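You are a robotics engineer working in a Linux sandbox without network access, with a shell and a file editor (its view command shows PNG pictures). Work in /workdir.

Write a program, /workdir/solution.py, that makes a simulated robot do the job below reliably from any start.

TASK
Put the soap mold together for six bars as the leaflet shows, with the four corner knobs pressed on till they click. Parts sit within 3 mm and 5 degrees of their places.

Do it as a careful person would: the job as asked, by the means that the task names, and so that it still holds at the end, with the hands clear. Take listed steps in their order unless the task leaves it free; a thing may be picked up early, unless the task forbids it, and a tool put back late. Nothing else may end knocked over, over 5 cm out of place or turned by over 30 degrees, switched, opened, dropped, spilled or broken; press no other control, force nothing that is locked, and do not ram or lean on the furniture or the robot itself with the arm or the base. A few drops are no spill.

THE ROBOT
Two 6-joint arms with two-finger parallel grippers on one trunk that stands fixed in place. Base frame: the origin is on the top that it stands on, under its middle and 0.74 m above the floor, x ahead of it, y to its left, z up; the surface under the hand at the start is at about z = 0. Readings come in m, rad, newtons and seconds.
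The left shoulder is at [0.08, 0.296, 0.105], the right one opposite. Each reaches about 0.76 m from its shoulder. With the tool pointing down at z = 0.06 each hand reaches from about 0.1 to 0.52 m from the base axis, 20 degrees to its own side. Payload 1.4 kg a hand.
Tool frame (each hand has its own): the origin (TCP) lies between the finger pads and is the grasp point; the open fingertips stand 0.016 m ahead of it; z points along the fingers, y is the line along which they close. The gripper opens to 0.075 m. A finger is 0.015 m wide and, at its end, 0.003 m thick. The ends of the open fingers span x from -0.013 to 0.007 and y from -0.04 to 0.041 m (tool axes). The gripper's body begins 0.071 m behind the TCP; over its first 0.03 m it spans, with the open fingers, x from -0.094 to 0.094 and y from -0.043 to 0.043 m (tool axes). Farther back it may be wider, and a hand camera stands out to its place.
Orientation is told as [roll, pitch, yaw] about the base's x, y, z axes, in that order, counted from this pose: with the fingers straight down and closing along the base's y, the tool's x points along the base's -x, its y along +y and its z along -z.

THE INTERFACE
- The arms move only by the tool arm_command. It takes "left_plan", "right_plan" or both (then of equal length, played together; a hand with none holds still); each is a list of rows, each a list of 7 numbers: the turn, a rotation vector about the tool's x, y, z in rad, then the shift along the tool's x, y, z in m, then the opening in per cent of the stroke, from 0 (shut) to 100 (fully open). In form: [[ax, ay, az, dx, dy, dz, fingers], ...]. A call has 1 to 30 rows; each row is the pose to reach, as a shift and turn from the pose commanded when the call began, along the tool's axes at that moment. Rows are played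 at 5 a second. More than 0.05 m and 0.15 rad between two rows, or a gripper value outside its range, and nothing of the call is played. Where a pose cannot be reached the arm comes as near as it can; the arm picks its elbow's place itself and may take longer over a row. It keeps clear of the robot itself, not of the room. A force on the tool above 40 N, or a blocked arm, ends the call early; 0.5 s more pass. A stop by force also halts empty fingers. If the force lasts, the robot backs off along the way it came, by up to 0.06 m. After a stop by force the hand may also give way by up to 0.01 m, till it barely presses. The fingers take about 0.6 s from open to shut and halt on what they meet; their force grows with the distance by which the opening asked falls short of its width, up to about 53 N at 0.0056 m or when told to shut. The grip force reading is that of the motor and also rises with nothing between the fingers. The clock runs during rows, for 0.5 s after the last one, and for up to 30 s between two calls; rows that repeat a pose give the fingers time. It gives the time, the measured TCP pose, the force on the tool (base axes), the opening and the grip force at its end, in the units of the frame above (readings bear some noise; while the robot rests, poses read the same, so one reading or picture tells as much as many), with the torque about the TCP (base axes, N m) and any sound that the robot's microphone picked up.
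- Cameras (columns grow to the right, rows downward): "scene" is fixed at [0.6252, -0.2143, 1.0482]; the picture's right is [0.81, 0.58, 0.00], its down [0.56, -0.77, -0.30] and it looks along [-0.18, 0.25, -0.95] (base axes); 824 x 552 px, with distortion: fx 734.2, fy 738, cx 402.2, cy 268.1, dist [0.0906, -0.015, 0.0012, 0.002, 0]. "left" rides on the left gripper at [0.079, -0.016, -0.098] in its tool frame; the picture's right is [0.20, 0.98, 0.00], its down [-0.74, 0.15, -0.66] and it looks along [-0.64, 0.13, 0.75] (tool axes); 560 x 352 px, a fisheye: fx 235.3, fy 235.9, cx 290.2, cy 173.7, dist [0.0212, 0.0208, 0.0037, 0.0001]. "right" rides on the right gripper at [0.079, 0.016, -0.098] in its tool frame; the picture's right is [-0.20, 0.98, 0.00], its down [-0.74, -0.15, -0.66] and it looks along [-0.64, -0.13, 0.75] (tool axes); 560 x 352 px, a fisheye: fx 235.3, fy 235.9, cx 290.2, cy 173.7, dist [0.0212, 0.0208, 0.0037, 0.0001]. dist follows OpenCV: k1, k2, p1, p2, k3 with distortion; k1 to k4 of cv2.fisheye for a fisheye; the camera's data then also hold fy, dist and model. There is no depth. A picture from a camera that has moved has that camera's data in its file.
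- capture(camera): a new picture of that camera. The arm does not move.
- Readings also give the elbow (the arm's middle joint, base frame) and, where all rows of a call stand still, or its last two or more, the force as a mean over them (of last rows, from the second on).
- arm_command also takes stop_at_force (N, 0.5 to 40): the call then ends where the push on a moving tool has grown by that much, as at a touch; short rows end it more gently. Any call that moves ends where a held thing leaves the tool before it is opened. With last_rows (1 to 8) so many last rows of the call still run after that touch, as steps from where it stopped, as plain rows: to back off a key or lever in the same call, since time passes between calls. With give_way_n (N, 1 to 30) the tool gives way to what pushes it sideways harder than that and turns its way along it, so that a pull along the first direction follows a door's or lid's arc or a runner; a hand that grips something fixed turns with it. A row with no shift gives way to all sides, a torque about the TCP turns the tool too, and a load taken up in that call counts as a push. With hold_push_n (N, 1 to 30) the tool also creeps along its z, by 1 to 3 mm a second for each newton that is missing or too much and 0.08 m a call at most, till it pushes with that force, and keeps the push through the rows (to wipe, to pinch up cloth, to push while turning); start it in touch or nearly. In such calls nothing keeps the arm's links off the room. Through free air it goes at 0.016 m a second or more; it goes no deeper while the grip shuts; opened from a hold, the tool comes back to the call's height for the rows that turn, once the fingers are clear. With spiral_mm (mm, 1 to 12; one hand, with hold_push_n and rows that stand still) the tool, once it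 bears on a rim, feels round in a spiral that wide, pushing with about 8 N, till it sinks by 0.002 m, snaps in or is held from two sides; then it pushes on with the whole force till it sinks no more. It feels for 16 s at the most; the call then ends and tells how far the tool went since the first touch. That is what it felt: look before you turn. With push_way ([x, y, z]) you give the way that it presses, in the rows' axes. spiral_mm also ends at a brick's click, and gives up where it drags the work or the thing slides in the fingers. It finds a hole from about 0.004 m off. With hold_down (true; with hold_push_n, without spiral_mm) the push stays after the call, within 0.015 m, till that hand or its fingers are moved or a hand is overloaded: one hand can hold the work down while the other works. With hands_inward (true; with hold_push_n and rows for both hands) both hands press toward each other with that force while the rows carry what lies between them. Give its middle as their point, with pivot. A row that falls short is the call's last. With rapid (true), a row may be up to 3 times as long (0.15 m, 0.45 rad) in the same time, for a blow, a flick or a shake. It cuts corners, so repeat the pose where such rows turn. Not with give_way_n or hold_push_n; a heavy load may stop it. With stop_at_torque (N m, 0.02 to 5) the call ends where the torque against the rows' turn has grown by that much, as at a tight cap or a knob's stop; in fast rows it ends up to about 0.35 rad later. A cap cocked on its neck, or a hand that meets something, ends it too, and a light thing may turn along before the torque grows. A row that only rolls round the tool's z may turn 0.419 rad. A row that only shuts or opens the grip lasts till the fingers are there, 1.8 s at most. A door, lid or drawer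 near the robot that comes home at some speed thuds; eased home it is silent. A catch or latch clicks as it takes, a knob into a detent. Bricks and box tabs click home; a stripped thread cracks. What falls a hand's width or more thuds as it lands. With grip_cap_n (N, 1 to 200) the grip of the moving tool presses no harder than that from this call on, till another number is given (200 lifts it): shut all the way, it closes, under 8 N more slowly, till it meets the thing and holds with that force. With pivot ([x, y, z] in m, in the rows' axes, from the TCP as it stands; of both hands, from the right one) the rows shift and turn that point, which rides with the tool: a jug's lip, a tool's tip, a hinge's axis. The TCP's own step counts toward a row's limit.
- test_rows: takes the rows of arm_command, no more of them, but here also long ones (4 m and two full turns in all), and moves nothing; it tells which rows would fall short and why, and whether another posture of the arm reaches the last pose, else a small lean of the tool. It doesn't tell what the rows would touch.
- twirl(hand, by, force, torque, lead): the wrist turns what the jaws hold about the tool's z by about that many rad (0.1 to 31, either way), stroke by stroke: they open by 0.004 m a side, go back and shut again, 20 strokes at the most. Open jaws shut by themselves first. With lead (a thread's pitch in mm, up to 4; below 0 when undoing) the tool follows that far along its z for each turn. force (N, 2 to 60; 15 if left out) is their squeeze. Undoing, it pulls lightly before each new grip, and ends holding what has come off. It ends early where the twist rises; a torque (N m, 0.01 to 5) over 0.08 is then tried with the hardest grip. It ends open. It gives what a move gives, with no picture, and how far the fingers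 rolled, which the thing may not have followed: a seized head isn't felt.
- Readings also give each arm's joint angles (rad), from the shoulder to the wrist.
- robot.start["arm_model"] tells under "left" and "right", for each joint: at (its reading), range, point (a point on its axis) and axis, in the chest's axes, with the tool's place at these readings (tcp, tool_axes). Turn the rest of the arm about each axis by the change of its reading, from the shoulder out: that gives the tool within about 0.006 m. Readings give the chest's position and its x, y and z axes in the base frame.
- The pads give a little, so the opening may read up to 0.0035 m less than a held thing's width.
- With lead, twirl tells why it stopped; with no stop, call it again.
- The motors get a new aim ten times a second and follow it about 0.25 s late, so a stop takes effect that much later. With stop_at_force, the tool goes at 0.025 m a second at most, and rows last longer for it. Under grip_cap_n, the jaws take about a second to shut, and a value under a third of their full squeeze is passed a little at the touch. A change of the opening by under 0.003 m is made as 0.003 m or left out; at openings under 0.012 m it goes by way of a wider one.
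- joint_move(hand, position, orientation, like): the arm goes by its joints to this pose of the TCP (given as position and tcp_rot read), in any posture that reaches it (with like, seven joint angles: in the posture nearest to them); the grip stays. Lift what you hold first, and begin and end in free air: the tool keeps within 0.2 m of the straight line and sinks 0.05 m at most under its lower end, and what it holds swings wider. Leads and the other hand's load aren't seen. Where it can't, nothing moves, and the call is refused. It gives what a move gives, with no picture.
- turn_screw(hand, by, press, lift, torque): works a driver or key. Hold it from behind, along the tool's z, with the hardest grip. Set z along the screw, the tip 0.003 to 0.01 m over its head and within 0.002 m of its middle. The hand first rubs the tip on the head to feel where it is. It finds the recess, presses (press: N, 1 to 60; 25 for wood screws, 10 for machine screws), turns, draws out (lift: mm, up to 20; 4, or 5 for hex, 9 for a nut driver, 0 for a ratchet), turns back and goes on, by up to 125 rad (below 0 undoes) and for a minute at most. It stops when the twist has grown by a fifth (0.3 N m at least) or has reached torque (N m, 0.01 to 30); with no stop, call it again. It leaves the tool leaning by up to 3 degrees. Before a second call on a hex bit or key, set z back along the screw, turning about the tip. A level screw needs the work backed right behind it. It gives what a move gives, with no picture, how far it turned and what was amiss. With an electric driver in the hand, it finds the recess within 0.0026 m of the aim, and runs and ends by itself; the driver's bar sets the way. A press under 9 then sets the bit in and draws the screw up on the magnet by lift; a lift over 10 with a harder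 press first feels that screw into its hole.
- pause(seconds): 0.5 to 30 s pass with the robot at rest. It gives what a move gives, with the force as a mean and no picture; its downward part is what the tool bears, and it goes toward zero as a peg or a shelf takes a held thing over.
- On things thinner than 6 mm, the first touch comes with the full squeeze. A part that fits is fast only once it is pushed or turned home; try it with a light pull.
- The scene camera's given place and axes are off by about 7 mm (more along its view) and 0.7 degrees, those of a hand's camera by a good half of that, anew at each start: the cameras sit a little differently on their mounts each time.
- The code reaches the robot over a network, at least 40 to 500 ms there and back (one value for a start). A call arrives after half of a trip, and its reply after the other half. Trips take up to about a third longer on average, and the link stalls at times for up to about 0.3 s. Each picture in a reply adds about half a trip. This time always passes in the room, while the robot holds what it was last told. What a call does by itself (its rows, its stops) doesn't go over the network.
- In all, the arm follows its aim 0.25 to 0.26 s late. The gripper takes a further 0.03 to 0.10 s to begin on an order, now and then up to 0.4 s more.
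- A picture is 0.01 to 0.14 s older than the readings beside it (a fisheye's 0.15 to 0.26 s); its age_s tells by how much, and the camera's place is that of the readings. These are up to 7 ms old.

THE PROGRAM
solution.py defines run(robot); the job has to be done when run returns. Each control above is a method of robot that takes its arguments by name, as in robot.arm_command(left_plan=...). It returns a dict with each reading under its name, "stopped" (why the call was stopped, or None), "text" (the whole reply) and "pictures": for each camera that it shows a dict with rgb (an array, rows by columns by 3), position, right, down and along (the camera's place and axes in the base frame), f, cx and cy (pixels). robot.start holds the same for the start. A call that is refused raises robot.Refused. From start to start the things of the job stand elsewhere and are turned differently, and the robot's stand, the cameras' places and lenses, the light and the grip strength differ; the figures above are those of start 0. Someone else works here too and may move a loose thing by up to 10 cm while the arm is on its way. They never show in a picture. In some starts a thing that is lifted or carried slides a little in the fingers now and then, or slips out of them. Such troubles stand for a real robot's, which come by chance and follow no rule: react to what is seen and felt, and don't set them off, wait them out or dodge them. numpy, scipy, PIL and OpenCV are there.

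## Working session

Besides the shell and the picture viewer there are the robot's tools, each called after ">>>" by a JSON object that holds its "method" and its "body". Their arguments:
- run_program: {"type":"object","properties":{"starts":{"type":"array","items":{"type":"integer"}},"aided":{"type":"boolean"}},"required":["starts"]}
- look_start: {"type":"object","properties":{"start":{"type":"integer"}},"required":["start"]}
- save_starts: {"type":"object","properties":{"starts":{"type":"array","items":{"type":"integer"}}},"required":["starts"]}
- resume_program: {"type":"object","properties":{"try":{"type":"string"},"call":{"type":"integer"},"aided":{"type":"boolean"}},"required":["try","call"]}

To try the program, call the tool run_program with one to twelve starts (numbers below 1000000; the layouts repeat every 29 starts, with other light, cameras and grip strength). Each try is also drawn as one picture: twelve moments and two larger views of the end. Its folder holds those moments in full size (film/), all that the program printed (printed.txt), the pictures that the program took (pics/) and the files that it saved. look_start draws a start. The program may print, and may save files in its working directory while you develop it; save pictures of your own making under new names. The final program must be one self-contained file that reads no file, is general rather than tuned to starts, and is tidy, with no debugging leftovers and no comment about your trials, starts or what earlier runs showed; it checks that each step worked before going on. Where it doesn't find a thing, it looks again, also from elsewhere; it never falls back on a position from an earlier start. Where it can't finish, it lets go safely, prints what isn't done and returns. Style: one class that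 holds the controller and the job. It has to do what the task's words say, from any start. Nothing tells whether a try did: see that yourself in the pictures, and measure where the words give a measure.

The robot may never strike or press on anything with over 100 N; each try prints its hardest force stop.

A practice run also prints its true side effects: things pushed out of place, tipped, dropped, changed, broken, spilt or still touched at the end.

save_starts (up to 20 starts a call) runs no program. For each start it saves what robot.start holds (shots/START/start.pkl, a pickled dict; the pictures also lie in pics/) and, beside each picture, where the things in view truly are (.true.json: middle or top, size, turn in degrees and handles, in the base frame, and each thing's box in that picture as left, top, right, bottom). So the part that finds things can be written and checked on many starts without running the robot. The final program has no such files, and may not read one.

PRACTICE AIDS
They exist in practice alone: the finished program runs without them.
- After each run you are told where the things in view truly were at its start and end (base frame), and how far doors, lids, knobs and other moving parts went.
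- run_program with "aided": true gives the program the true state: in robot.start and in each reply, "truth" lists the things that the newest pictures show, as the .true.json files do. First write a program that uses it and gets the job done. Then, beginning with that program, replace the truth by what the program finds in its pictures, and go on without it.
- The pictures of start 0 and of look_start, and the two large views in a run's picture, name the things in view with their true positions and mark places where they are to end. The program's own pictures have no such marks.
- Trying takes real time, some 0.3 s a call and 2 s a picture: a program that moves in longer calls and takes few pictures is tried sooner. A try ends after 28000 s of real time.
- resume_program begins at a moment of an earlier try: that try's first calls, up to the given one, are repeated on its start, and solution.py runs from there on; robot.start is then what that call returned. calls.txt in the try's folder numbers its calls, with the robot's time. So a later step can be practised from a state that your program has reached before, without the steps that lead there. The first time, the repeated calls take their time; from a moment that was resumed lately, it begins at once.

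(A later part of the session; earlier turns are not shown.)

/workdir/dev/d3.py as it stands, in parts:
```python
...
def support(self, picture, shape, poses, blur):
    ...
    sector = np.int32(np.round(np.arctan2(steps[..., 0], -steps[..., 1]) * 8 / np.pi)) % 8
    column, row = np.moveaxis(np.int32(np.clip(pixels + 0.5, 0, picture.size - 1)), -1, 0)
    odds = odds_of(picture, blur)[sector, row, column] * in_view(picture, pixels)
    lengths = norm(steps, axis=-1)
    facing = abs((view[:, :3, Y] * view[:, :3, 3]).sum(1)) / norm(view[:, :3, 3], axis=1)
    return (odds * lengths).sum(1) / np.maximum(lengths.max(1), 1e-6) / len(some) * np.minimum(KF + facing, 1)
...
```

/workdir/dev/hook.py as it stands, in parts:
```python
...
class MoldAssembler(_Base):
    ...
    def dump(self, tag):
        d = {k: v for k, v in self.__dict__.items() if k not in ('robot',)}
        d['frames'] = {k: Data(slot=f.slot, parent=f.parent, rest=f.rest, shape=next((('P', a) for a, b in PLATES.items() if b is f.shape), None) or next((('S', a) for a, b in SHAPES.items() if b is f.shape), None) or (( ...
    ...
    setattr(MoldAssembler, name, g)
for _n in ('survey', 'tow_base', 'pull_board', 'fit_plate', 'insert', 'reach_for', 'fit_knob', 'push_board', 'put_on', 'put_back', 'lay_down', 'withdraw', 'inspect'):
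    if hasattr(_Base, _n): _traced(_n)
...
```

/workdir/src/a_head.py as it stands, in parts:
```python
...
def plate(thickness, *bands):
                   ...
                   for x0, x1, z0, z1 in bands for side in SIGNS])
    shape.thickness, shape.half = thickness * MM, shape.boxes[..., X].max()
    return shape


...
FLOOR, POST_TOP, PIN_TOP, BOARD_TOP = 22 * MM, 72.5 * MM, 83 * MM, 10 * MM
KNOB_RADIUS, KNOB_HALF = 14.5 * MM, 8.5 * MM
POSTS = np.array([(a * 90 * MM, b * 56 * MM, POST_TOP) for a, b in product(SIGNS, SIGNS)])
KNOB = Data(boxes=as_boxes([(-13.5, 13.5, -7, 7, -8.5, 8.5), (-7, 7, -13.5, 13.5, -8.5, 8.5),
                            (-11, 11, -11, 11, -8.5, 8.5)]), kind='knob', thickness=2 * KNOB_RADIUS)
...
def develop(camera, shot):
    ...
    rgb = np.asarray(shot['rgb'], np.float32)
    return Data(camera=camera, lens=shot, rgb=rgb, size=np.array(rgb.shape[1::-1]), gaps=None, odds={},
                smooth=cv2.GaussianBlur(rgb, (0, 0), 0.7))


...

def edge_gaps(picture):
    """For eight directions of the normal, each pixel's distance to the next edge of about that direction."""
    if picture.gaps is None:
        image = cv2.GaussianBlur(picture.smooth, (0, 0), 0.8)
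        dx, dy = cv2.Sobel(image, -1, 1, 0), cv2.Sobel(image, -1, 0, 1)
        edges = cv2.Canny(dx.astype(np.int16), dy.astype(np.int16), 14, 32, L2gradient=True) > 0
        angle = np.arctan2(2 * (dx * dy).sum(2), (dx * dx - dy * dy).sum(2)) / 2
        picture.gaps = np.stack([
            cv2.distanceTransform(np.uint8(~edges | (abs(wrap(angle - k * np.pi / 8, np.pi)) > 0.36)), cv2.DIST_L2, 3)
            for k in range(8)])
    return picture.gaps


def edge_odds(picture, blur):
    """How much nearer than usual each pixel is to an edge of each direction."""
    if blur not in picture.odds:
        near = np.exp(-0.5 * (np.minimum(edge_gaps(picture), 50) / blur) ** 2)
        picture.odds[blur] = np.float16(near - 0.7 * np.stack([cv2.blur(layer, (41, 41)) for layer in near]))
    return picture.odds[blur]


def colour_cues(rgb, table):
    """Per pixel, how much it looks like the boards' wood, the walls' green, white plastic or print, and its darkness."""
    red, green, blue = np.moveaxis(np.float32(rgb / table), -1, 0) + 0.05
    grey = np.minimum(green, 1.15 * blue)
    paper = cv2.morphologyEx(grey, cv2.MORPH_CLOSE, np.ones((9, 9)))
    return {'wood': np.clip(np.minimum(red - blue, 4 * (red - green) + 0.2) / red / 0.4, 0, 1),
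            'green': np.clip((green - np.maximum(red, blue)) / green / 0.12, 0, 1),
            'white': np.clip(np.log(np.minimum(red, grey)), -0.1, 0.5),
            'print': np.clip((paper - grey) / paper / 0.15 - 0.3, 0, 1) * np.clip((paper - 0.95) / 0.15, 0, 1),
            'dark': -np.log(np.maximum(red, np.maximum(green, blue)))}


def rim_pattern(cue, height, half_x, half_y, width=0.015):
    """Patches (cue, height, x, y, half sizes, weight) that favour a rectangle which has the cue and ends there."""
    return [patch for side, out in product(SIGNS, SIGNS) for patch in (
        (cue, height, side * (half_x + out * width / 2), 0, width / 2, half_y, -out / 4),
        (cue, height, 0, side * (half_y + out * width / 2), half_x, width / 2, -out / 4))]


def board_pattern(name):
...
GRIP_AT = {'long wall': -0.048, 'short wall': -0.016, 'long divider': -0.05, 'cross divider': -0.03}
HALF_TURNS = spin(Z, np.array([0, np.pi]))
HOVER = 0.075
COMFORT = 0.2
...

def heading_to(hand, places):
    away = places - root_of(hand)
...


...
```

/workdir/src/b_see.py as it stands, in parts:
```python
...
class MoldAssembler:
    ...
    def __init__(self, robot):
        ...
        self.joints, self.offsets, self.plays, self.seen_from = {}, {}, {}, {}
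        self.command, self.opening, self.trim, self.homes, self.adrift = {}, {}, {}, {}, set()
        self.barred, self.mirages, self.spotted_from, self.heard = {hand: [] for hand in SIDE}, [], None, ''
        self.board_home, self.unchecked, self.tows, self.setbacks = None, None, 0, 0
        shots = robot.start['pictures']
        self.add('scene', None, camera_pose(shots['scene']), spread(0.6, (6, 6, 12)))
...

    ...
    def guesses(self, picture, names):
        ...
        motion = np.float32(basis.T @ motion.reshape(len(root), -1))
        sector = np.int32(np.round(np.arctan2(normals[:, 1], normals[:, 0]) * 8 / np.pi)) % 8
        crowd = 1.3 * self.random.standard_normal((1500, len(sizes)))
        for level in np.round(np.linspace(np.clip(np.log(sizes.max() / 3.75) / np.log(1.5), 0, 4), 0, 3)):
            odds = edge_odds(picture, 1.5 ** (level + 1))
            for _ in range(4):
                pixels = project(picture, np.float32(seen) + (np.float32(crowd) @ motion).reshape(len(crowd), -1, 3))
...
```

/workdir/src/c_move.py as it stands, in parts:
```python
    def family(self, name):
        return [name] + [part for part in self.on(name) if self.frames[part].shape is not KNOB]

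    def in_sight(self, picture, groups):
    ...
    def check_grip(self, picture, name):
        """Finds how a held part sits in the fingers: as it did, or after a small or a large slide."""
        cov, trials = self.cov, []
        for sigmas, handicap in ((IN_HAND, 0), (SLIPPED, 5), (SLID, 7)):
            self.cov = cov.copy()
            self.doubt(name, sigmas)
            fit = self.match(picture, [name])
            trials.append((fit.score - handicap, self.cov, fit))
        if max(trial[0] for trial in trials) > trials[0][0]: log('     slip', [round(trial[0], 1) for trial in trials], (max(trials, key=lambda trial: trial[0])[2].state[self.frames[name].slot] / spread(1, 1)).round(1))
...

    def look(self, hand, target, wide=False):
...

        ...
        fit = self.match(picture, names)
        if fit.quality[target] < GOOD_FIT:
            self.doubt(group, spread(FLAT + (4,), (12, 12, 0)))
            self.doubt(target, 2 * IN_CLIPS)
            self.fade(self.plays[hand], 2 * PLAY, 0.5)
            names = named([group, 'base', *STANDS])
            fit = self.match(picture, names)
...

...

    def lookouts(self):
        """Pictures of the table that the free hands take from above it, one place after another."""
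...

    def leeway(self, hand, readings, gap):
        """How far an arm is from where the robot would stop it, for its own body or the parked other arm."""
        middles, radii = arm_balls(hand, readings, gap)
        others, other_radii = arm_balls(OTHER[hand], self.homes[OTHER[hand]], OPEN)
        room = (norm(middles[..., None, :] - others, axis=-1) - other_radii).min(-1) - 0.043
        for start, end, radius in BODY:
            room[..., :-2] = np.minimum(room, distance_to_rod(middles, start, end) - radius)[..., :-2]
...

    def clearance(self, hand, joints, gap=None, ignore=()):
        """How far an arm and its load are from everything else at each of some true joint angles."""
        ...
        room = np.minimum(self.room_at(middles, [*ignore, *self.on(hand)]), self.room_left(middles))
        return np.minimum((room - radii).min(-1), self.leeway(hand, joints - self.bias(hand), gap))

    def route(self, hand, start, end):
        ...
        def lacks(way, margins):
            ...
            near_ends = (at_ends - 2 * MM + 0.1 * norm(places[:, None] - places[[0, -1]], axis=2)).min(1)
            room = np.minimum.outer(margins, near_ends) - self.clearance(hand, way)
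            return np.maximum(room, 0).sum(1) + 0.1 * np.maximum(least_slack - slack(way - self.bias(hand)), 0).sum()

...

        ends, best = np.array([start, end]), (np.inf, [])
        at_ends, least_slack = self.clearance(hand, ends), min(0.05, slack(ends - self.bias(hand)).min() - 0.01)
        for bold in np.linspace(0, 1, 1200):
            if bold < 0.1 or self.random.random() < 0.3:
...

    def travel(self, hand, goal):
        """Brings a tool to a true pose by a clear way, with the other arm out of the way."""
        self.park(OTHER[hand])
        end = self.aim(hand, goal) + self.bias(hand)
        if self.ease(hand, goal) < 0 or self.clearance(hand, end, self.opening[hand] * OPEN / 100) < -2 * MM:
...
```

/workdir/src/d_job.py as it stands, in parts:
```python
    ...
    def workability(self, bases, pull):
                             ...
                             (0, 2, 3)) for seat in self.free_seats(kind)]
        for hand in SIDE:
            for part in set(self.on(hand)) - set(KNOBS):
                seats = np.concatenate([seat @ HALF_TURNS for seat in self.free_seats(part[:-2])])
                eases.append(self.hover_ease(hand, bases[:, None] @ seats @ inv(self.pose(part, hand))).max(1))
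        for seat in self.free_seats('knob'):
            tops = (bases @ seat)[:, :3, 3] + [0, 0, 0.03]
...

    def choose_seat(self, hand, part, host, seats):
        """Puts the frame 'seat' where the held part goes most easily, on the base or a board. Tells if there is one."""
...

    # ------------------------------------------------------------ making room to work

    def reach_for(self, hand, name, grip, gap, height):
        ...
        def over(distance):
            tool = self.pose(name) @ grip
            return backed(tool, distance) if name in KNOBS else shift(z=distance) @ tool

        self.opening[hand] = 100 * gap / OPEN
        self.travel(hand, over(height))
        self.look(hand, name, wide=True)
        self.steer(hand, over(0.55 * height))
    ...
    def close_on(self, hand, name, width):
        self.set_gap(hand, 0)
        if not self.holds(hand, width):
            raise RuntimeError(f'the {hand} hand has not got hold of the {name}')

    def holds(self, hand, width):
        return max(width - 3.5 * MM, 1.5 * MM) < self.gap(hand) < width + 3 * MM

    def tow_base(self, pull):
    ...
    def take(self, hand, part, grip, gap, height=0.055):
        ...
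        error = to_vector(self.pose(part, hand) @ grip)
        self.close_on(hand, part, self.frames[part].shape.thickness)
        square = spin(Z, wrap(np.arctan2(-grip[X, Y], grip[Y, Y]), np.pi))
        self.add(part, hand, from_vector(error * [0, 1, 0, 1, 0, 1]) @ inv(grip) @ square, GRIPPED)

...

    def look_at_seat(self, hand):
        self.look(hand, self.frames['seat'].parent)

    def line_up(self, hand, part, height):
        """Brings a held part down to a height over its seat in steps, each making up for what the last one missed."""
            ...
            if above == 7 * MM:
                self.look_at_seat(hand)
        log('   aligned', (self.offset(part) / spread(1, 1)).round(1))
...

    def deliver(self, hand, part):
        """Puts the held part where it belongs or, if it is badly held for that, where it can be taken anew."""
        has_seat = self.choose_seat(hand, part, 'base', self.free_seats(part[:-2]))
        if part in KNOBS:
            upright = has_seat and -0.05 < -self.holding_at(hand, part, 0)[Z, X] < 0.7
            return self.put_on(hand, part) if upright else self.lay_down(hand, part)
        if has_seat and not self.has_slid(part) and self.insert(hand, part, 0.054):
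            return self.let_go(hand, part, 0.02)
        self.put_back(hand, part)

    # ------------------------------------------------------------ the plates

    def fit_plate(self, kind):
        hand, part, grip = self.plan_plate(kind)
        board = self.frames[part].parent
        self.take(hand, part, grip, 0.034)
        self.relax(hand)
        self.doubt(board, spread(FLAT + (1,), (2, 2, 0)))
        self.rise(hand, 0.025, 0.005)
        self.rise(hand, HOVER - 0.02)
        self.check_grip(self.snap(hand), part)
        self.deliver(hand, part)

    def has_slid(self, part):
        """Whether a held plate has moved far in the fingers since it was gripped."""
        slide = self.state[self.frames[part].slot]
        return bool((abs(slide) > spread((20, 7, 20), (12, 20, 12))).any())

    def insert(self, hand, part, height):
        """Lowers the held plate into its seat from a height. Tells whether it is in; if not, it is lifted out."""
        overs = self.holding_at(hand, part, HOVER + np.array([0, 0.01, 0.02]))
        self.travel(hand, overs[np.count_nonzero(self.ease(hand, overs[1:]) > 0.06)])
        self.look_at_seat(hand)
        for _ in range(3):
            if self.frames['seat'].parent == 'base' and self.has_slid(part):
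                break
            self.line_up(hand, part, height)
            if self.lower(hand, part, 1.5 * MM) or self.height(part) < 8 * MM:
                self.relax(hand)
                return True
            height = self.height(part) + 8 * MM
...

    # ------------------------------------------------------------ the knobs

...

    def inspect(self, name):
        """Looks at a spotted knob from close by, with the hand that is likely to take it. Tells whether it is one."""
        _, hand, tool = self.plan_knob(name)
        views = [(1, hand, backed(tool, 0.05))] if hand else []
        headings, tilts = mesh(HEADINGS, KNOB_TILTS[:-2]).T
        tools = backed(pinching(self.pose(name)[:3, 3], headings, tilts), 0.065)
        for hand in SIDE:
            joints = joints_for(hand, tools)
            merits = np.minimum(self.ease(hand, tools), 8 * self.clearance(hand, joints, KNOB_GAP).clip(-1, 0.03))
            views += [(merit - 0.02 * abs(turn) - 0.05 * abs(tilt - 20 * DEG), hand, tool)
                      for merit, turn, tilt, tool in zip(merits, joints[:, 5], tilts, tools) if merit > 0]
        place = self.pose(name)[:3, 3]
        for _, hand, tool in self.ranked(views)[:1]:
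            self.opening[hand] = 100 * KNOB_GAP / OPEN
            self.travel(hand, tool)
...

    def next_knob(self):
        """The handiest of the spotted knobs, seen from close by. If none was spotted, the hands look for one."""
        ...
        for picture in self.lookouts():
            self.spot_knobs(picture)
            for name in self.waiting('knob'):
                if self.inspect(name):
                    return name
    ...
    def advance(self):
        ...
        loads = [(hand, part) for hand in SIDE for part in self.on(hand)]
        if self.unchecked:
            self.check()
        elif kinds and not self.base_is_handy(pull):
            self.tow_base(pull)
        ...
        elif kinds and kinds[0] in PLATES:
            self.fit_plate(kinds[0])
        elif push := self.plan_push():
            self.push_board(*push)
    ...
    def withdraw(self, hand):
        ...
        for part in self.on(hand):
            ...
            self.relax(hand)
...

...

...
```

```bash
cd /workdir/dev; cp -r ../src /tmp/src_022; python3 - <<'EOF'
from ed import *
# ---------------- head
sub(A,"""    shape.thickness, shape.half = thickness * MM, shape.boxes[..., X].max()
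""","""    shape.half = shape.boxes[..., X].max()
    shape.thickness, shape.inside = thickness * MM, mesh(np.linspace(-0.8, 0.8, 25) * shape.half, [0], range(5, 46, 5))
    shape.inside[:, Z] *= MM
""")
sub(A,"""KNOB_RADIUS, KNOB_HALF = 14.5 * MM, 8.5 * MM
""","""KNOB_RADIUS, KNOB_HALF = 14.5 * MM, 8.5 * MM
WIDTH, MIDDLE = 50 * MM, shift(z=25 * MM)
""")
sub(A,"""gaps=None, odds={},
""","""gaps=None, odds={},
""")
between(A,"def edge_gaps(picture):","def colour_cues","""def edge_gaps(picture):
    \"\"\"For eight directions of the normal, each pixel's distance to the next wanted edge of about that direction.\"\"\"
    if picture.gaps is None:
        image = cv2.GaussianBlur(picture.smooth, (0, 0), 0.8)
        dx, dy = cv2.Sobel(image, -1, 1, 0), cv2.Sobel(image, -1, 0, 1)
        edges = (cv2.Canny(dx.astype(np.int16), dy.astype(np.int16), 14, 32, L2gradient=True) > 0) & picture.wanted
        angle = np.arctan2(2 * (dx * dy).sum(2), (dx * dx - dy * dy).sum(2)) / 2
        picture.gaps = np.stack([
            cv2.distanceTransform(np.uint8(~edges | (abs(wrap(angle - k * np.pi / 8, np.pi)) > 0.36)), cv2.DIST_L2, 3)
            for k in range(8)])
    return picture.gaps


def edge_odds(picture, blur, pixels, normals):
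    \"\"\"How much nearer than usual some pixels are to an edge that has about their normal.\"\"\"
    if blur not in picture.odds:
        near = np.exp(-0.5 * (np.minimum(edge_gaps(picture), 50) / blur) ** 2)
        picture.odds[blur] = np.float16(near - 0.7 * np.stack([cv2.blur(layer, (41, 41)) for layer in near]))
    sector = np.int32(np.round(np.arctan2(normals[..., 1], normals[..., 0]) * 8 / np.pi)) % 8
    column, row = np.moveaxis(np.int32(np.clip(pixels + 0.5, 0, picture.size - 1)), -1, 0)
    return np.float32(picture.odds[blur][sector, row, column]) * in_view(picture, pixels)


def changed(picture, before):
    \"\"\"Where a picture differs from an earlier one of the same view.\"\"\"
    change = cv2.GaussianBlur(abs(picture.smooth - before.smooth).max(2), (0, 0), 1.5)
    return change > 2 * np.median(change) + 5


def plate_support(picture, shape, views, blur):
    \"\"\"How well a picture's edges bear out the outline of a plate's face, for many poses of it before the camera.\"\"\"
    face, views = np.flatnonzero(shape.points[:, Y] > 0.499 * shape.thickness)[::5], np.float32(views)
    pixels, ahead = (project(picture, carry(views, np.float32(shape.points[face] + step)))
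                     for step in (0, shape.steps[face]))
    normals = (ahead - pixels)[..., ::-1] * [-1, 1]
    lengths = norm(normals, axis=-1) + 1e-9
    facing = abs((views[:, :3, Y] * views[:, :3, 3]).sum(1)) / norm(views[:, :3, 3], axis=1)
    return (edge_odds(picture, blur, pixels, normals) * lengths).mean(1) / lengths.max(1) * np.minimum(0.7 + facing, 1)


""")
sub(A,"""    return Data(camera=camera, lens=shot, rgb=rgb, size=np.array(rgb.shape[1::-1]), gaps=None, odds={},
                smooth""","""    return Data(camera=camera, lens=shot, rgb=rgb, size=np.array(rgb.shape[1::-1]), wanted=True, gaps=None, odds={},
                smooth""")
sub(A,"""def heading_to(hand, places):""","""def loose_grips(kind):
    \"\"\"All tool poses in a plate's frame that may pick it up: by its faces from top or foot, or by its long edges.\"\"\"
    shape = PLATES[kind]
    places = [side * x for x in EDGE_AT[kind] + (GRIP_AT[kind],) for side in SIGNS]
    x, roll, tilt = mesh(places, np.arange(4) * np.pi / 2, np.arange(-35, 56, 10) * DEG).T
    by_faces = abs(np.cos(roll)) > 0.5
    depth = np.where(by_faces, 17 * MM, -shape.thickness / 2 - 2 * MM)
    tips = shift(4 * MM * np.sign(-tilt), 0, -16 * MM) * ~by_faces[:, None, None] + EYE * by_faces[:, None, None]
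    grips = MIDDLE @ spin(X, roll) @ shift(x, 0, depth) @ pointing(0, tilt) @ tips
    return np.concatenate(HALF_TURNS[:, None] @ grips)


def by_edges(grip):
    \"\"\"Whether the fingers close on a plate's edges.\"\"\"
    return abs(grip[..., Z, Y]) > 0.7


def well_held(kind, grips):
    \"\"\"Whether tool poses in a plate's frame are near enough to the usual grips to put it into the mold.\"\"\"
    off = inv(plate_grips(kind).reshape(-1, 4, 4)) @ grips[..., None, :, :]
    return ((off[..., Z, Z] > np.cos(8 * DEG)) & (off[..., X, X] > 0) & (norm(off[..., :3, 3], axis=-1) < 0.014)).any(-1)


def heading_to(hand, places):""")
sub(A,"""HALF_TURNS = spin(Z, np.array([0, np.pi]))
""","""EDGE_AT = {'long wall': (0.012, 0.068), 'short wall': (0.026, 0.037), 'long divider': (0.012, 0.07),
           'cross divider': (0.041,)}
HALF_TURNS = spin(Z, np.array([0, np.pi]))
""")
# ---------------- see
sub(B,"""        sector = np.int32(np.round(np.arctan2(normals[:, 1], normals[:, 0]) * 8 / np.pi)) % 8
""","")
sub(B,"""            odds = edge_odds(picture, 1.5 ** (level + 1))
""","")
sub(B,"""                column, row = np.moveaxis(np.int32(np.clip(pixels + 0.5, 0, picture.size - 1)), -1, 0)
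                support = np.float32(odds[sector, row, column]) * in_view(picture, pixels)
                merit = 120 * support.mean(1) - (crowd ** 2).sum(1) / 2
""","""                merit = 120 * edge_odds(picture, 1.5 ** (level + 1), pixels, normals).mean(1) - (crowd ** 2).sum(1) / 2
""")
sub(B,"""        self.board_home, self.unchecked, self.tows, self.setbacks = None, None, 0, 0
""","""        self.board_home, self.unchecked, self.orderly, self.tows, self.setbacks = None, None, None, 0, 0
""")
sub(B,"""self.command, self.opening, self.trim, self.homes, self.adrift = {}, {}, {}, {}, set()""","""self.command, self.opening, self.widths, self.trim, self.homes, self.adrift = {}, {}, {}, {}, {}, set()""")
open(B,'a').write('''
    # ------------------------------------------------------------ searching for a plate that got away

    def lose(self, name):
        """Forgets all about a part but where it was last."""
        self.add(name, None, self.pose(name), spread(0, 0))
        self.frames[name].shape = self.unchecked = None

    def unexplained(self, picture, wanted=True):
        """A copy of a picture in which only edges count that belong to no known thing."""
        free = np.ones(picture.size[::-1], np.uint8)
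        hand = self.frames[picture.camera].parent
        for name in self.things() + [f'{hand} fingers'] * bool(hand):
            edge = self.imaged(picture, name, *self.outline(picture, name))
            dashes = edge.pixels[:, None] + edge.normals[:, None, ::-1] * [[4, -4], [-4, 4]]
            cv2.polylines(free, np.int32(dashes.round()), False, 0, 3)
        return Data(**{**vars(picture), 'wanted': (free > 0) & wanted, 'gaps': None, 'odds': {}})

    def strew(self, pose, reach, count):
        """Random poses in which a plate may have come to rest round a pose, most of them flat or upright."""
        wild, normal = self.random.random(count), self.random.standard_normal((5, count))
        yaw = yaw_of(pose) + self.random.choice([0, np.pi], count) + 2 * normal[0] * wild * self.random.random(count)
        roll = self.random.choice([-np.pi / 2, 0, np.pi / 2], count) + 0.5 * normal[1] * self.random.random(count)
        x, y = (pose @ MIDDLE)[:2, 3:] + reach * wild * normal[2:4]
        poses = planar(x, y, yaw) @ spin(Y, 0.15 * normal[4]) @ spin(X, roll) @ inv(MIDDLE)
        lowest = carry(poses, mesh([-0.05, 0.05], [0], [0, WIDTH]))[..., Z].min(1)
        return shift(z=self.random.choice([3, 3, 12, 24, 40, 75], count) * MM - lowest) @ poses

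    def hunt(self, shape, pictures, poses):
        """Varies many poses of a plate till they fit the pictures. Returns the fittest, the best first."""
        def merits(poses):
            lowest = carry(poses, mesh([-shape.half, shape.half], [0], [0, WIDTH]))[..., Z].min(1)
            return 10 * np.minimum(lowest + 3 * MM, 0) - lowest + sum(
                plate_support(picture, shape, inv(self.pose(picture.camera)) @ poses, blur * coarse)
                for picture, coarse in zip(pictures, (1, 1.5)))

        for blur, keep, rounds in ((5, 800, 6), (3.4, 250, 12), (2.2, 100, 14)):
            poses = poses[np.argsort(-piecewise(merits, poses))[:keep]]
            for _ in range(rounds):
                tries = np.repeat(poses, 7, 0)
                sizes = self.random.random((len(tries), 1)) * (self.random.random((len(tries), 7)) < 0.6)
                steps = self.random.normal(0, np.r_[spread((7, 3, 3), 1.8), 0.007] * blur * sizes)
                steps[::7] = 0
                tries = self.along_sight(tries, steps[:, 6]) @ MIDDLE @ from_vector(steps[:, :6]) @ inv(MIDDLE)
                poses = tries[7 * np.arange(keep) + piecewise(merits, tries).reshape(keep, 7).argmax(1)]
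        return poses[np.argsort(-merits(poses))]

    def along_sight(self, poses, shares):
        """Poses moved away from the scene camera by shares of their distance."""
        return shift(*shares * (poses[:, :3, 3] - self.pose('scene')[:3, 3]).T) @ poses

    def settle(self, picture, name, poses):
        """Puts a plate where it best fits a picture: at one of the poses, in its clips, or in or over a seat."""
        shape, (board, stand), rests = PLATES[name[:-2]], clips_of(name), []
        for pose in poses:
            points = carry(pose, shape.inside)
            if (len(rests) < 6 and self.room_at(points, [name]).min() > -2.5 * MM and all(
                    abs(carry(other @ HALF_TURNS, shape.inside) - points).max((1, 2)).min() > 0.012 for other, _ in rests)):
                rests.append((pose, spread(3, 3)))
        rests.append((self.pose(board) @ stand, SLIPPED))
        for seat in self.free_seats(name[:-2]):
            seat = self.pose('base') @ seat
            rests += [(seat, spread(1, 1)), (seat @ shift(z=0.02), np.hypot(SLID, spread(2, 2)))]
        trials = []
        for rest in rests:
            self.add(name, None, *rest, shape)
            fit = self.match(picture, [name])
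            trials.append((fit.score - 0.1 * fit.counts[name], rest))
        self.add(name, None, *max(trials, key=lambda trial: trial[0])[1])
        return self.match(picture, [name])
''')
# ---------------- move
sub(C,"""        return [name] + [part for part in self.on(name) if self.frames[part].shape is not KNOB]
""","""        return [part for part in [name] + self.on(name) if part in self.things() and part not in KNOBS]
""")
sub(C,"""        cov, trials = self.cov, []
""","""        cov, trials = self.cov, []
        order = [0, 2, 1, 3, 5, 4] if by_edges(self.pose(self.frames[name].parent, name)) else range(6)
""")
sub(C,"""            self.doubt(name, sigmas)
            fit = self.match(picture, [name])
            trials.append((fit.score - handicap""","""            self.doubt(name, sigmas[order])
            fit = self.match(picture, [name])
            trials.append((fit.score - handicap""")
sub(C,"""        if fit.quality[target] < GOOD_FIT:
            raise RuntimeError(f'the {target} is not where it was expected')
""","""        if fit.quality[target] < GOOD_FIT:
            if target[:-2] in PLATES and group not in SIDE:
                self.lose(target)
            raise RuntimeError(f'the {target} is not where it was expected')
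""")
sub(C,"""        self.spot_knobs(picture)

    def refind""","""        plates = {name: frame for name, frame in self.frames.items() if name[:-2] in PLATES}
        if all(frame.parent in SHAPES for frame in plates.values()):
            self.orderly = picture
        self.spot_knobs(picture)
        for name in [name for name, frame in plates.items() if not frame.shape]:
            self.find_plate(picture, name)

    def refind""")
sub(C,"""    def lookouts(self):""","""    def views_of(self, place, distance, gap):
        \"\"\"The hands and tool poses, with merits, that look at a place from a distance.\"\"\"
        headings, tilts = mesh(HEADINGS, KNOB_TILTS[:-2]).T
        tools, views = backed(pinching(place, headings, tilts), distance), []
        for hand in [hand for hand in SIDE if not self.on(hand)]:
            joints = joints_for(hand, tools)
            merits = np.minimum(self.ease(hand, tools), 8 * self.clearance(hand, joints, gap).clip(-1, 0.03))
            views += [(merit - 0.02 * abs(turn) - 0.05 * abs(tilt - 20 * DEG), hand, tool)
                      for merit, turn, tilt, tool in zip(merits, joints[:, 5], tilts, tools) if merit > 0]
        return views

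    def view(self, hand, tool, gap):
        \"\"\"A picture from a tool pose, with the base and the boards in it matched.\"\"\"
        self.opening[hand] = 100 * gap / OPEN
        self.travel(hand, tool)
        picture = self.snap(hand)
        self.learn_around(picture, ['base', *STANDS])
        return picture

    def find_plate(self, scene, name):
        \"\"\"Searches for a lost plate where the scene has changed, then makes sure from close by how it lies.\"\"\"
        shape, last = PLATES[name[:-2]], self.pose(name)
        news = self.unexplained(scene, changed(scene, self.orderly))
        poses = self.hunt(shape, [news], self.strew(last, 0.08 + 0.02 * self.setbacks, 30000))
        self.settle(scene, name, poses)
        likely = self.pose(name)
        self.add(name, None, last, spread(0, 0))
        self.frames[name].shape = None
        for _, hand, tool in self.ranked(self.views_of((likely @ MIDDLE)[:3, 3], 0.12, OPEN))[:1]:
            picture, poses = self.view(hand, tool, OPEN), np.repeat(poses, 30, 0)
            poses = np.r_[self.along_sight(poses, self.random.normal(0, 0.025, len(poses))), self.strew(likely, 0.04, 15000)]
            fit = self.settle(picture, name, [last, *self.hunt(shape, [news, self.unexplained(picture)], poses)])
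            log('   found', name, round(fit.quality[name], 2), fit.counts[name], (likely @ MIDDLE)[:3, 3], (self.pose(name) @ MIDDLE)[:3, 3], round(np.arccos(self.pose(name)[2, 2].clip(-1, 1)) / DEG))
            if fit.quality[name] > 0.6 and fit.counts[name] > 30:
                self.learn(picture, [name], fit)
                return self.assign(name)
        self.add(name, None, last, spread(0, 0))
        self.frames[name].shape = None
        raise RuntimeError(f'the {name} cannot be found')

    def assign(self, name):
        \"\"\"Counts a plate that was found in its clips or home in a seat to its board or to the mold.\"\"\"
        board, stand = clips_of(name)
        homes = [('base', seat, spread(2, (3, 3, 2.5))) for seat in self.free_seats(name[:-2])]
        for (host, home, limits), turn in product(homes + [(board, stand, spread((6, 2, 4), (20, 4, 3)))], HALF_TURNS):
            off = to_vector(inv(home) @ self.pose(name, host) @ turn)
            if (abs(off) < limits).all():
                return self.add(name, host, home @ shift(off[3] * (host == board)), IN_CLIPS)

    def lookouts(self):""")
sub(C,"""    def leeway(self, hand, readings, gap):
        \"\"\"How far an arm is from where the robot would stop it, for its own body or the parked other arm.\"\"\"
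        middles, radii = arm_balls(hand, readings, gap)
        others, other_radii = arm_balls(OTHER[hand], self.homes[OTHER[hand]], OPEN)
        room = (norm(middles[..., None, :] - others, axis=-1) - other_radii).min(-1) - 0.043
""","""    def leeway(self, hand, readings, gap, other=None):
        \"\"\"How far an arm is from being stopped for the robot's body or the other arm, parked or at given readings.\"\"\"
        middles, radii = arm_balls(hand, readings, gap)
        others, other_radii = arm_balls(OTHER[hand], self.homes[OTHER[hand]] if other is None else other, OPEN)
        margins = np.where(other_radii > 0.03, 0.043, 0.012)
        room = (norm(middles[..., None, :] - others, axis=-1) - other_radii - margins).min(-1)
""")
sub(C,"""    def clearance(self, hand, joints, gap=None, ignore=()):""","""    def clearance(self, hand, joints, gap=None, ignore=(), other=None):""")
sub(C,"""self.leeway(hand, joints - self.bias(hand), gap))""","""self.leeway(hand, joints - self.bias(hand), gap, other))""")
sub(C,"""            room = np.minimum.outer(margins, near_ends) - self.clearance(hand, way)
""","""            room = np.minimum.outer(margins, near_ends) - self.clearance(hand, way, other=other)
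""")
sub(C,"""        ends, best = np.array([start, end]), (np.inf, [])
        at_ends, least_slack = self.clearance(hand, ends), min(0.05, slack(ends - self.bias(hand)).min() - 0.01)
""","""        ends, other, best = np.array([start, end]), self.joints[OTHER[hand]], (np.inf, [])
        at_ends = self.clearance(hand, ends, other=other)
        least_slack = min(0.05, slack(ends - self.bias(hand)).min() - 0.01)
""")
sub(C,"""    def travel(self, hand, goal):
        \"\"\"Brings a tool to a true pose by a clear way, with the other arm out of the way.\"\"\"
        self.park(OTHER[hand])
""","""    def travel(self, hand, goal, alone=True):
        \"\"\"Brings a tool to a true pose by a clear way, as a rule with the other arm parked.\"\"\"
        if alone:
            self.park(OTHER[hand])
""")
# ---------------- job
sub(D,"""        for hand in SIDE:
            for part in set(self.on(hand)) - set(KNOBS):
                seats = np.concatenate([seat @ HALF_TURNS for seat in self.free_seats(part[:-2])])
                eases.append(self.hover_ease(hand, bases[:, None] @ seats @ inv(self.pose(part, hand))).max(1))
""","")
between(D,"    def choose_seat(","    # ------------------------------------------------------------ making room",'''    def choose_seat(self, hand, part):
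        """Puts the frame 'seat' where the held part goes most easily into the mold. Tells whether there is a place."""
        options, knob = [], part in KNOBS
        for seat, turn in product(self.free_seats(part[:-2]), spin(Z, HEADINGS) if knob else HALF_TURNS):
            tool = self.pose('base') @ seat @ turn @ inv(self.pose(part, hand))
            joints, ease = joints_for(hand, tool), self.hover_ease(hand, tool, 0.04 if knob else HOVER)
            room = self.clearance(hand, joints, max(self.gap(hand), 0.02), [part]) if ease > 0.01 else -1
            if room > 0:
                options.append((ease + 20 * min(room, 0.004) - 0.1 * knob * abs(joints[5]), seat @ turn))
        if options:
            self.add('seat', 'base', self.ranked(options)[0][1], spread(0, 0))
        return bool(options)

    def seating(self, hand, kind, grips):
        """For some grips on a plate, how easily a hand brings it to a free seat."""
        seats = np.concatenate([self.pose('base') @ seat @ HALF_TURNS for seat in self.free_seats(kind)])
        return self.hover_ease(hand, seats[:, None] @ grips).max(0)

    def plan_pick(self, part):
        """The hand and the grip with which a plate that lies about is best picked up."""
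        kind, options = part[:-2], []
        grips = loose_grips(kind)
        for hand, edges in product(SIDE, (False, True)):
            tools = self.pose(part) @ grips
            ways = np.array([backed(tools, 5 * MM), backed(tools, 0.055), shift(z=0.06) @ tools])
            ease = self.ease(hand, ways).min(0)
            some = np.flatnonzero((ease > 0.03) & (by_edges(grips) == edges) & (tools[:, Z, Z] < 0.2))
            room = self.clearance(hand, joints_for(hand, ways[:2, some]), 0.064 if edges else 0.026, [part]).min(0, initial=1)
            ready = well_held(kind, grips[some]) & (self.seating(hand, kind, grips[some]) > 0.05)
            merits = np.minimum(ease[some], 0.2) + 20 * np.minimum(room, 0.005) + 0.15 * ready - 0.1 * edges * abs(grips[some, X, Z])
            options += [(merit, hand, grips[index], direct) for merit, index, direct, clear in zip(merits, some, ready, room) if clear > 0]
        for _, hand, grip, ready in self.ranked(options)[:25]:
            if ready or self.plan_handover(hand, part, grip):
                return hand, grip
        raise RuntimeError(f'no hand gets at the {part}')

    def plan_handover(self, giver, part, held):
        """Where one hand, with a given grip, holds a plate out, and the usual grip for the other hand; or None."""
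        taker, grips = OTHER[giver], plate_grips(part[:-2]).reshape(-1, 4, 4)
        poses = shift(*self.random.uniform((0.2, -0.15, 0.17), (0.45, 0.15, 0.33), (12000, 3)).T)
        poses[:, :3, :3] = Rotation.from_quat(self.random.standard_normal((len(poses), 4))).as_matrix()
        gives = poses @ held @ shift(z=[[0], [-0.05]])
        ease = self.ease(giver, gives).min(0)
        poses, gives, ease = poses[ease > 0.15], gives[:, ease > 0.15], ease[ease > 0.15]
        takes = poses[:, None] @ shift(z=[[[0]], [[0.055]]]) @ grips
        ease = np.minimum(self.ease(taker, takes).min(0), ease[:, None])
        merits = np.minimum(ease, 0.4) + 2 * self.seating(taker, part[:-2], grips).clip(0, 0.15)
        merits += 3 * norm(grips[:, :3, 3] - held[:3, 3], axis=1).clip(0, 0.07)
        for _, pose, grip in self.ranked([(merits[index], *index) for index in zip(*np.nonzero(ease > 0.15))])[:200]:
            giving, taking = joints_for(giver, gives[:, pose]), joints_for(taker, takes[:, pose, grip])
            if (self.clearance(giver, giving, OPEN, [part], taking[0]).min() > 2 * MM
                    and self.clearance(taker, taking, 0.034, [part], giving[0]).min() > 2 * MM
                    and self.room_at(carry(poses[pose], PLATES[part[:-2]].inside), [part]).min() > 0.06):
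                return gives[0, pose], grips[grip]

''')
sub(D,"""            tool = self.pose(name) @ grip
            return backed(tool, distance) if name in KNOBS else shift(z=distance) @ tool

        self.opening[hand] = 100 * gap / OPEN
        self.travel(hand, over(height))
""","""            if host or name == 'base':
                return self.pose(name) @ shift(z=distance) @ grip
            return backed(self.pose(name) @ grip, distance)

        host, self.opening[hand] = self.frames[name].parent, 100 * gap / OPEN
        self.travel(hand, over(height), alone=host not in SIDE)
""")
sub(D,"""        self.set_gap(hand, 0)
        if not self.holds(hand, width):
            raise RuntimeError(f'the {hand} hand has not got hold of the {name}')

    def holds(self, hand, width):
        return max(width - 3.5 * MM, 1.5 * MM) < self.gap(hand) < width + 3 * MM
""","""        self.widths[hand] = width
        self.set_gap(hand, 0)
        if not self.holds(hand):
            raise RuntimeError(f'the {hand} hand has not got hold of the {name}')

    def holds(self, hand):
        return max(self.widths[hand] - 3.5 * MM, 1.5 * MM) < self.gap(hand) < self.widths[hand] + 3 * MM
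""")
sub(D,"""        self.close_on(hand, part, self.frames[part].shape.thickness)
        square = spin(Z, wrap(np.arctan2(-grip[X, Y], grip[Y, Y]), np.pi))
""","""        self.close_on(hand, part, WIDTH if by_edges(grip) else self.frames[part].shape.thickness)
        square = spin(Z, wrap(np.arctan2(-grip[X, Y], grip[Y, Y]), np.pi)) if part in KNOBS else EYE
""")
sub(D,"""    def look_at_seat(self, hand):
        self.look(hand, self.frames['seat'].parent)

""","")
s=open(D).read().replace("self.look_at_seat(hand)","self.look(hand, 'base')");open(D,'w').write(s)
between(D,"    def deliver(","    # ------------------------------------------------------------ the knobs",'''    def deliver(self, hand, part):
        """Puts the held part where it belongs or, if it is badly held for that, sees to it that it is taken anew."""
        has_seat = self.choose_seat(hand, part)
        if self.setbacks > 3 and self.setbacks % 3 == 1:
            self.set_aside(hand, part)
        elif part in KNOBS:
            upright = has_seat and -0.05 < -self.holding_at(hand, part, 0)[Z, X] < 0.7
            self.put_on(hand, part) if upright else self.lay_down(hand, part)
        elif has_seat and self.insert(hand, part):
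            self.let_go(hand, part, 0.02)
        else:
            self.hand_over(hand, part)

    def set_aside(self, hand, part):
        """Sets a held part down on a free spot of the table."""
        boxes, held = self.frames[part].shape.boxes, self.pose(part, hand)
        corners = np.r_[carry(held, mesh(*zip(boxes[:, 0].min(0), boxes[:, 1].max(0)))), [[0, 0, 0.018]]]
        downs = pointing(0, np.arange(-35, 60, 3) * DEG)
        heights = carry(downs, corners)[..., Z]
        down = (heights[:, :-1].mean(1) - heights.min(1)).argmin()
        spots = planar(*mesh(np.arange(0.2, 0.56, 0.03), np.arange(-0.24, 0.25, 0.03), HEADINGS).T, MM - heights[down].min())
        tools = spots @ downs[down]
        tools, gap = tools[self.hover_ease(hand, tools, 0.05) > 0.15], min(self.gap(hand) + 0.018, OPEN)
        rooms = piecewise(lambda some: self.room_at(carry(some, corners), [part]).min(1), tools)
        for _, tool in self.ranked(list(zip(rooms, tools)))[:300]:
            if self.clearance(hand, joints_for(hand, shift(z=0.01) @ tool), gap) > 0.006:
                self.travel(hand, shift(z=0.05) @ tool)
                self.glide(hand, tool)
                self.set_gap(hand, gap)
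                self.lose(part)
                return self.rise(hand, 0.07)
        raise RuntimeError(f'there is no place to set the {part} down')

    # ------------------------------------------------------------ the plates

    def fit_plate(self, hand, part, grip, gap):
        self.doubt(self.frames[part].parent or part, CREEP)
        board = self.frames[part].parent
        self.take(hand, part, grip, gap)
        self.relax(hand)
        if board:
            self.doubt(board, spread(FLAT + (1,), (2, 2, 0)))
        self.rise(hand, 0.025, 0.005)
        self.rise(hand, HOVER - 0.02)
        self.check_grip(self.snap(hand), part)
        self.deliver(hand, part)

    def insert(self, hand, part):
        """Lowers the held plate into its seat. Tells whether it is in; if not, it is lifted out."""
        if not well_held(part[:-2], self.pose(hand, part)):
            return False
        height, overs = 0.054, self.holding_at(hand, part, HOVER + np.array([0, 0.01, 0.02]))
        self.travel(hand, overs[np.count_nonzero(self.ease(hand, overs[1:]) > 0.06)])
        self.look(hand, 'base')
        for _ in range(3):
            if not well_held(part[:-2], self.pose(hand, part)):
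                break
            self.line_up(hand, part, height)
            if self.lower(hand, part, 1.5 * MM) or self.height(part) < 8 * MM:
                self.relax(hand)
                return True
            height = self.height(part) + 8 * MM
        self.glide(hand, self.holding_at(hand, part, max(self.height(part), HOVER)), 0.005)
        return False

    def hand_over(self, giver, part):
        """Passes the held plate to the other hand, which takes it with a usual grip."""
        plan, taker = self.plan_handover(giver, part, self.pose(giver, part)), OTHER[giver]
        if not plan:
            return self.set_aside(giver, part)
        log('   handover', (plan[0] @ self.pose(part, giver))[:3].round(2).tolist(), joints_for(giver, plan[0]))
        self.travel(giver, plan[0])
        self.check_grip(self.snap(giver), part)
        self.take(taker, part, plan[1], 0.034)
        self.set_gap(giver, min(self.gap(giver) + 0.022, OPEN))
        self.glide(giver, self.pose(giver) @ shift(z=-0.05))
        self.check_grip(self.snap(taker), part)
        self.park(giver)

''')
sub(D,"        self.doubt(self.frames[part].parent or part, CREEP)\n","")
between(D,"    def inspect(","    def next_knob",'''    def inspect(self, name):
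        """Looks at a spotted knob from close by, with the hand that is likely to take it. Tells whether it is one."""
        (_, hand, tool), place = self.plan_knob(name), self.pose(name)[:3, 3]
        views = self.views_of(place, 0.065, KNOB_GAP) or self.views_of(place, 0.12, KNOB_GAP)
        for _, hand, tool in self.ranked(views + ([(0.3, hand, backed(tool, 0.05))] if hand else []))[:1]:
            picture = self.view(hand, tool, KNOB_GAP)
            if self.make_out(picture, name):
                self.tell_faces(picture, name)
                return True
        self.mirages.append(place)
        self.frames[name].shape = None
        return False

''')
sub(D,"""        if self.unchecked:
            self.check()
        elif kinds and not self.base_is_handy(pull):""","""        loose = [part for part in self.on(None) if kinds and part[:-2] == kinds[0] != 'knob']
        if self.unchecked:
            self.check()
        elif loose and not loads:
            hand, grip = self.plan_pick(loose[0])
            log('   pick', hand, grip[:3].round(3).tolist())
            self.fit_plate(hand, loose[0], grip, 0.064 if by_edges(grip) else 0.026)
        elif kinds and not self.base_is_handy(pull):""")
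sub(D,"""            self.fit_plate(kinds[0])
""","""            self.fit_plate(*self.plan_plate(kinds[0]), 0.034)
""")
between(D,"        for part in self.on(hand):\n            if not self.holds(hand, self.frames","            slants =","""        for part in self.on(hand):
            if not self.holds(hand):
                self.lose(part)
        if not self.on(hand) and self.opening[hand] == 0:
            self.relax(hand)
            self.set_gap(hand, min(self.gap(hand) + 0.014, OPEN))
        if self.pose(hand)[Z, 3] < 0.15:
            self.relax(hand)
""")
s=open(D).read();i=s.rindex("    def set_aside(");j=s.index("    def give_up(");open(D,'w').write(s[:i]+s[j:])
sub('hook.py',"'put_back', ","'hand_over', 'set_aside', 'find_plate', ")
sub('hook.py',"if k not in ('robot',)}","if k not in ('robot', 'orderly', 'rnd')}\n        d['orderly'] = None")
EOF
grep -n "KNOBS = " ../src/a_head.py; sed -n '/def withdraw/,/def give_up/p' ../src/d_job.py
```

```text
254:KNOBS = [f'knob {index}' for index in range(4)]
    def withdraw(self, hand):
        """After a mishap: keeps a part that is still held, lets go of anything else and lifts the hand."""
        for part in self.on(hand):
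            if not self.holds(hand):
                self.lose(part)
        if not self.on(hand) and self.opening[hand] == 0:
            self.relax(hand)
            self.set_gap(hand, min(self.gap(hand) + 0.014, OPEN))
        if self.pose(hand)[Z, 3] < 0.15:
            self.relax(hand)
            slants = mesh(*[(-0.6, -0.3, 0, 0.3, 0.6)] * 2, [1])
            ways = shift(*np.multiply.outer(slants.T, (0.015, 0.03, 0.05))) @ self.pose(hand)
            rooms = np.minimum(self.clearance(hand, joints_for(hand, ways)), 0.1 * self.ease(hand, ways)).clip(-1, 0.01)
            merits = 10 * (rooms.sum(1) - 0.01 * norm(slants[:, :2], axis=1))
            self.glide(hand, self.ranked(list(zip(merits, ways[:, -1])))[0][1])
            self.rise(hand, max(0.15 - self.pose(hand)[Z, 3], 0))

    def give_up(self, reason):
```

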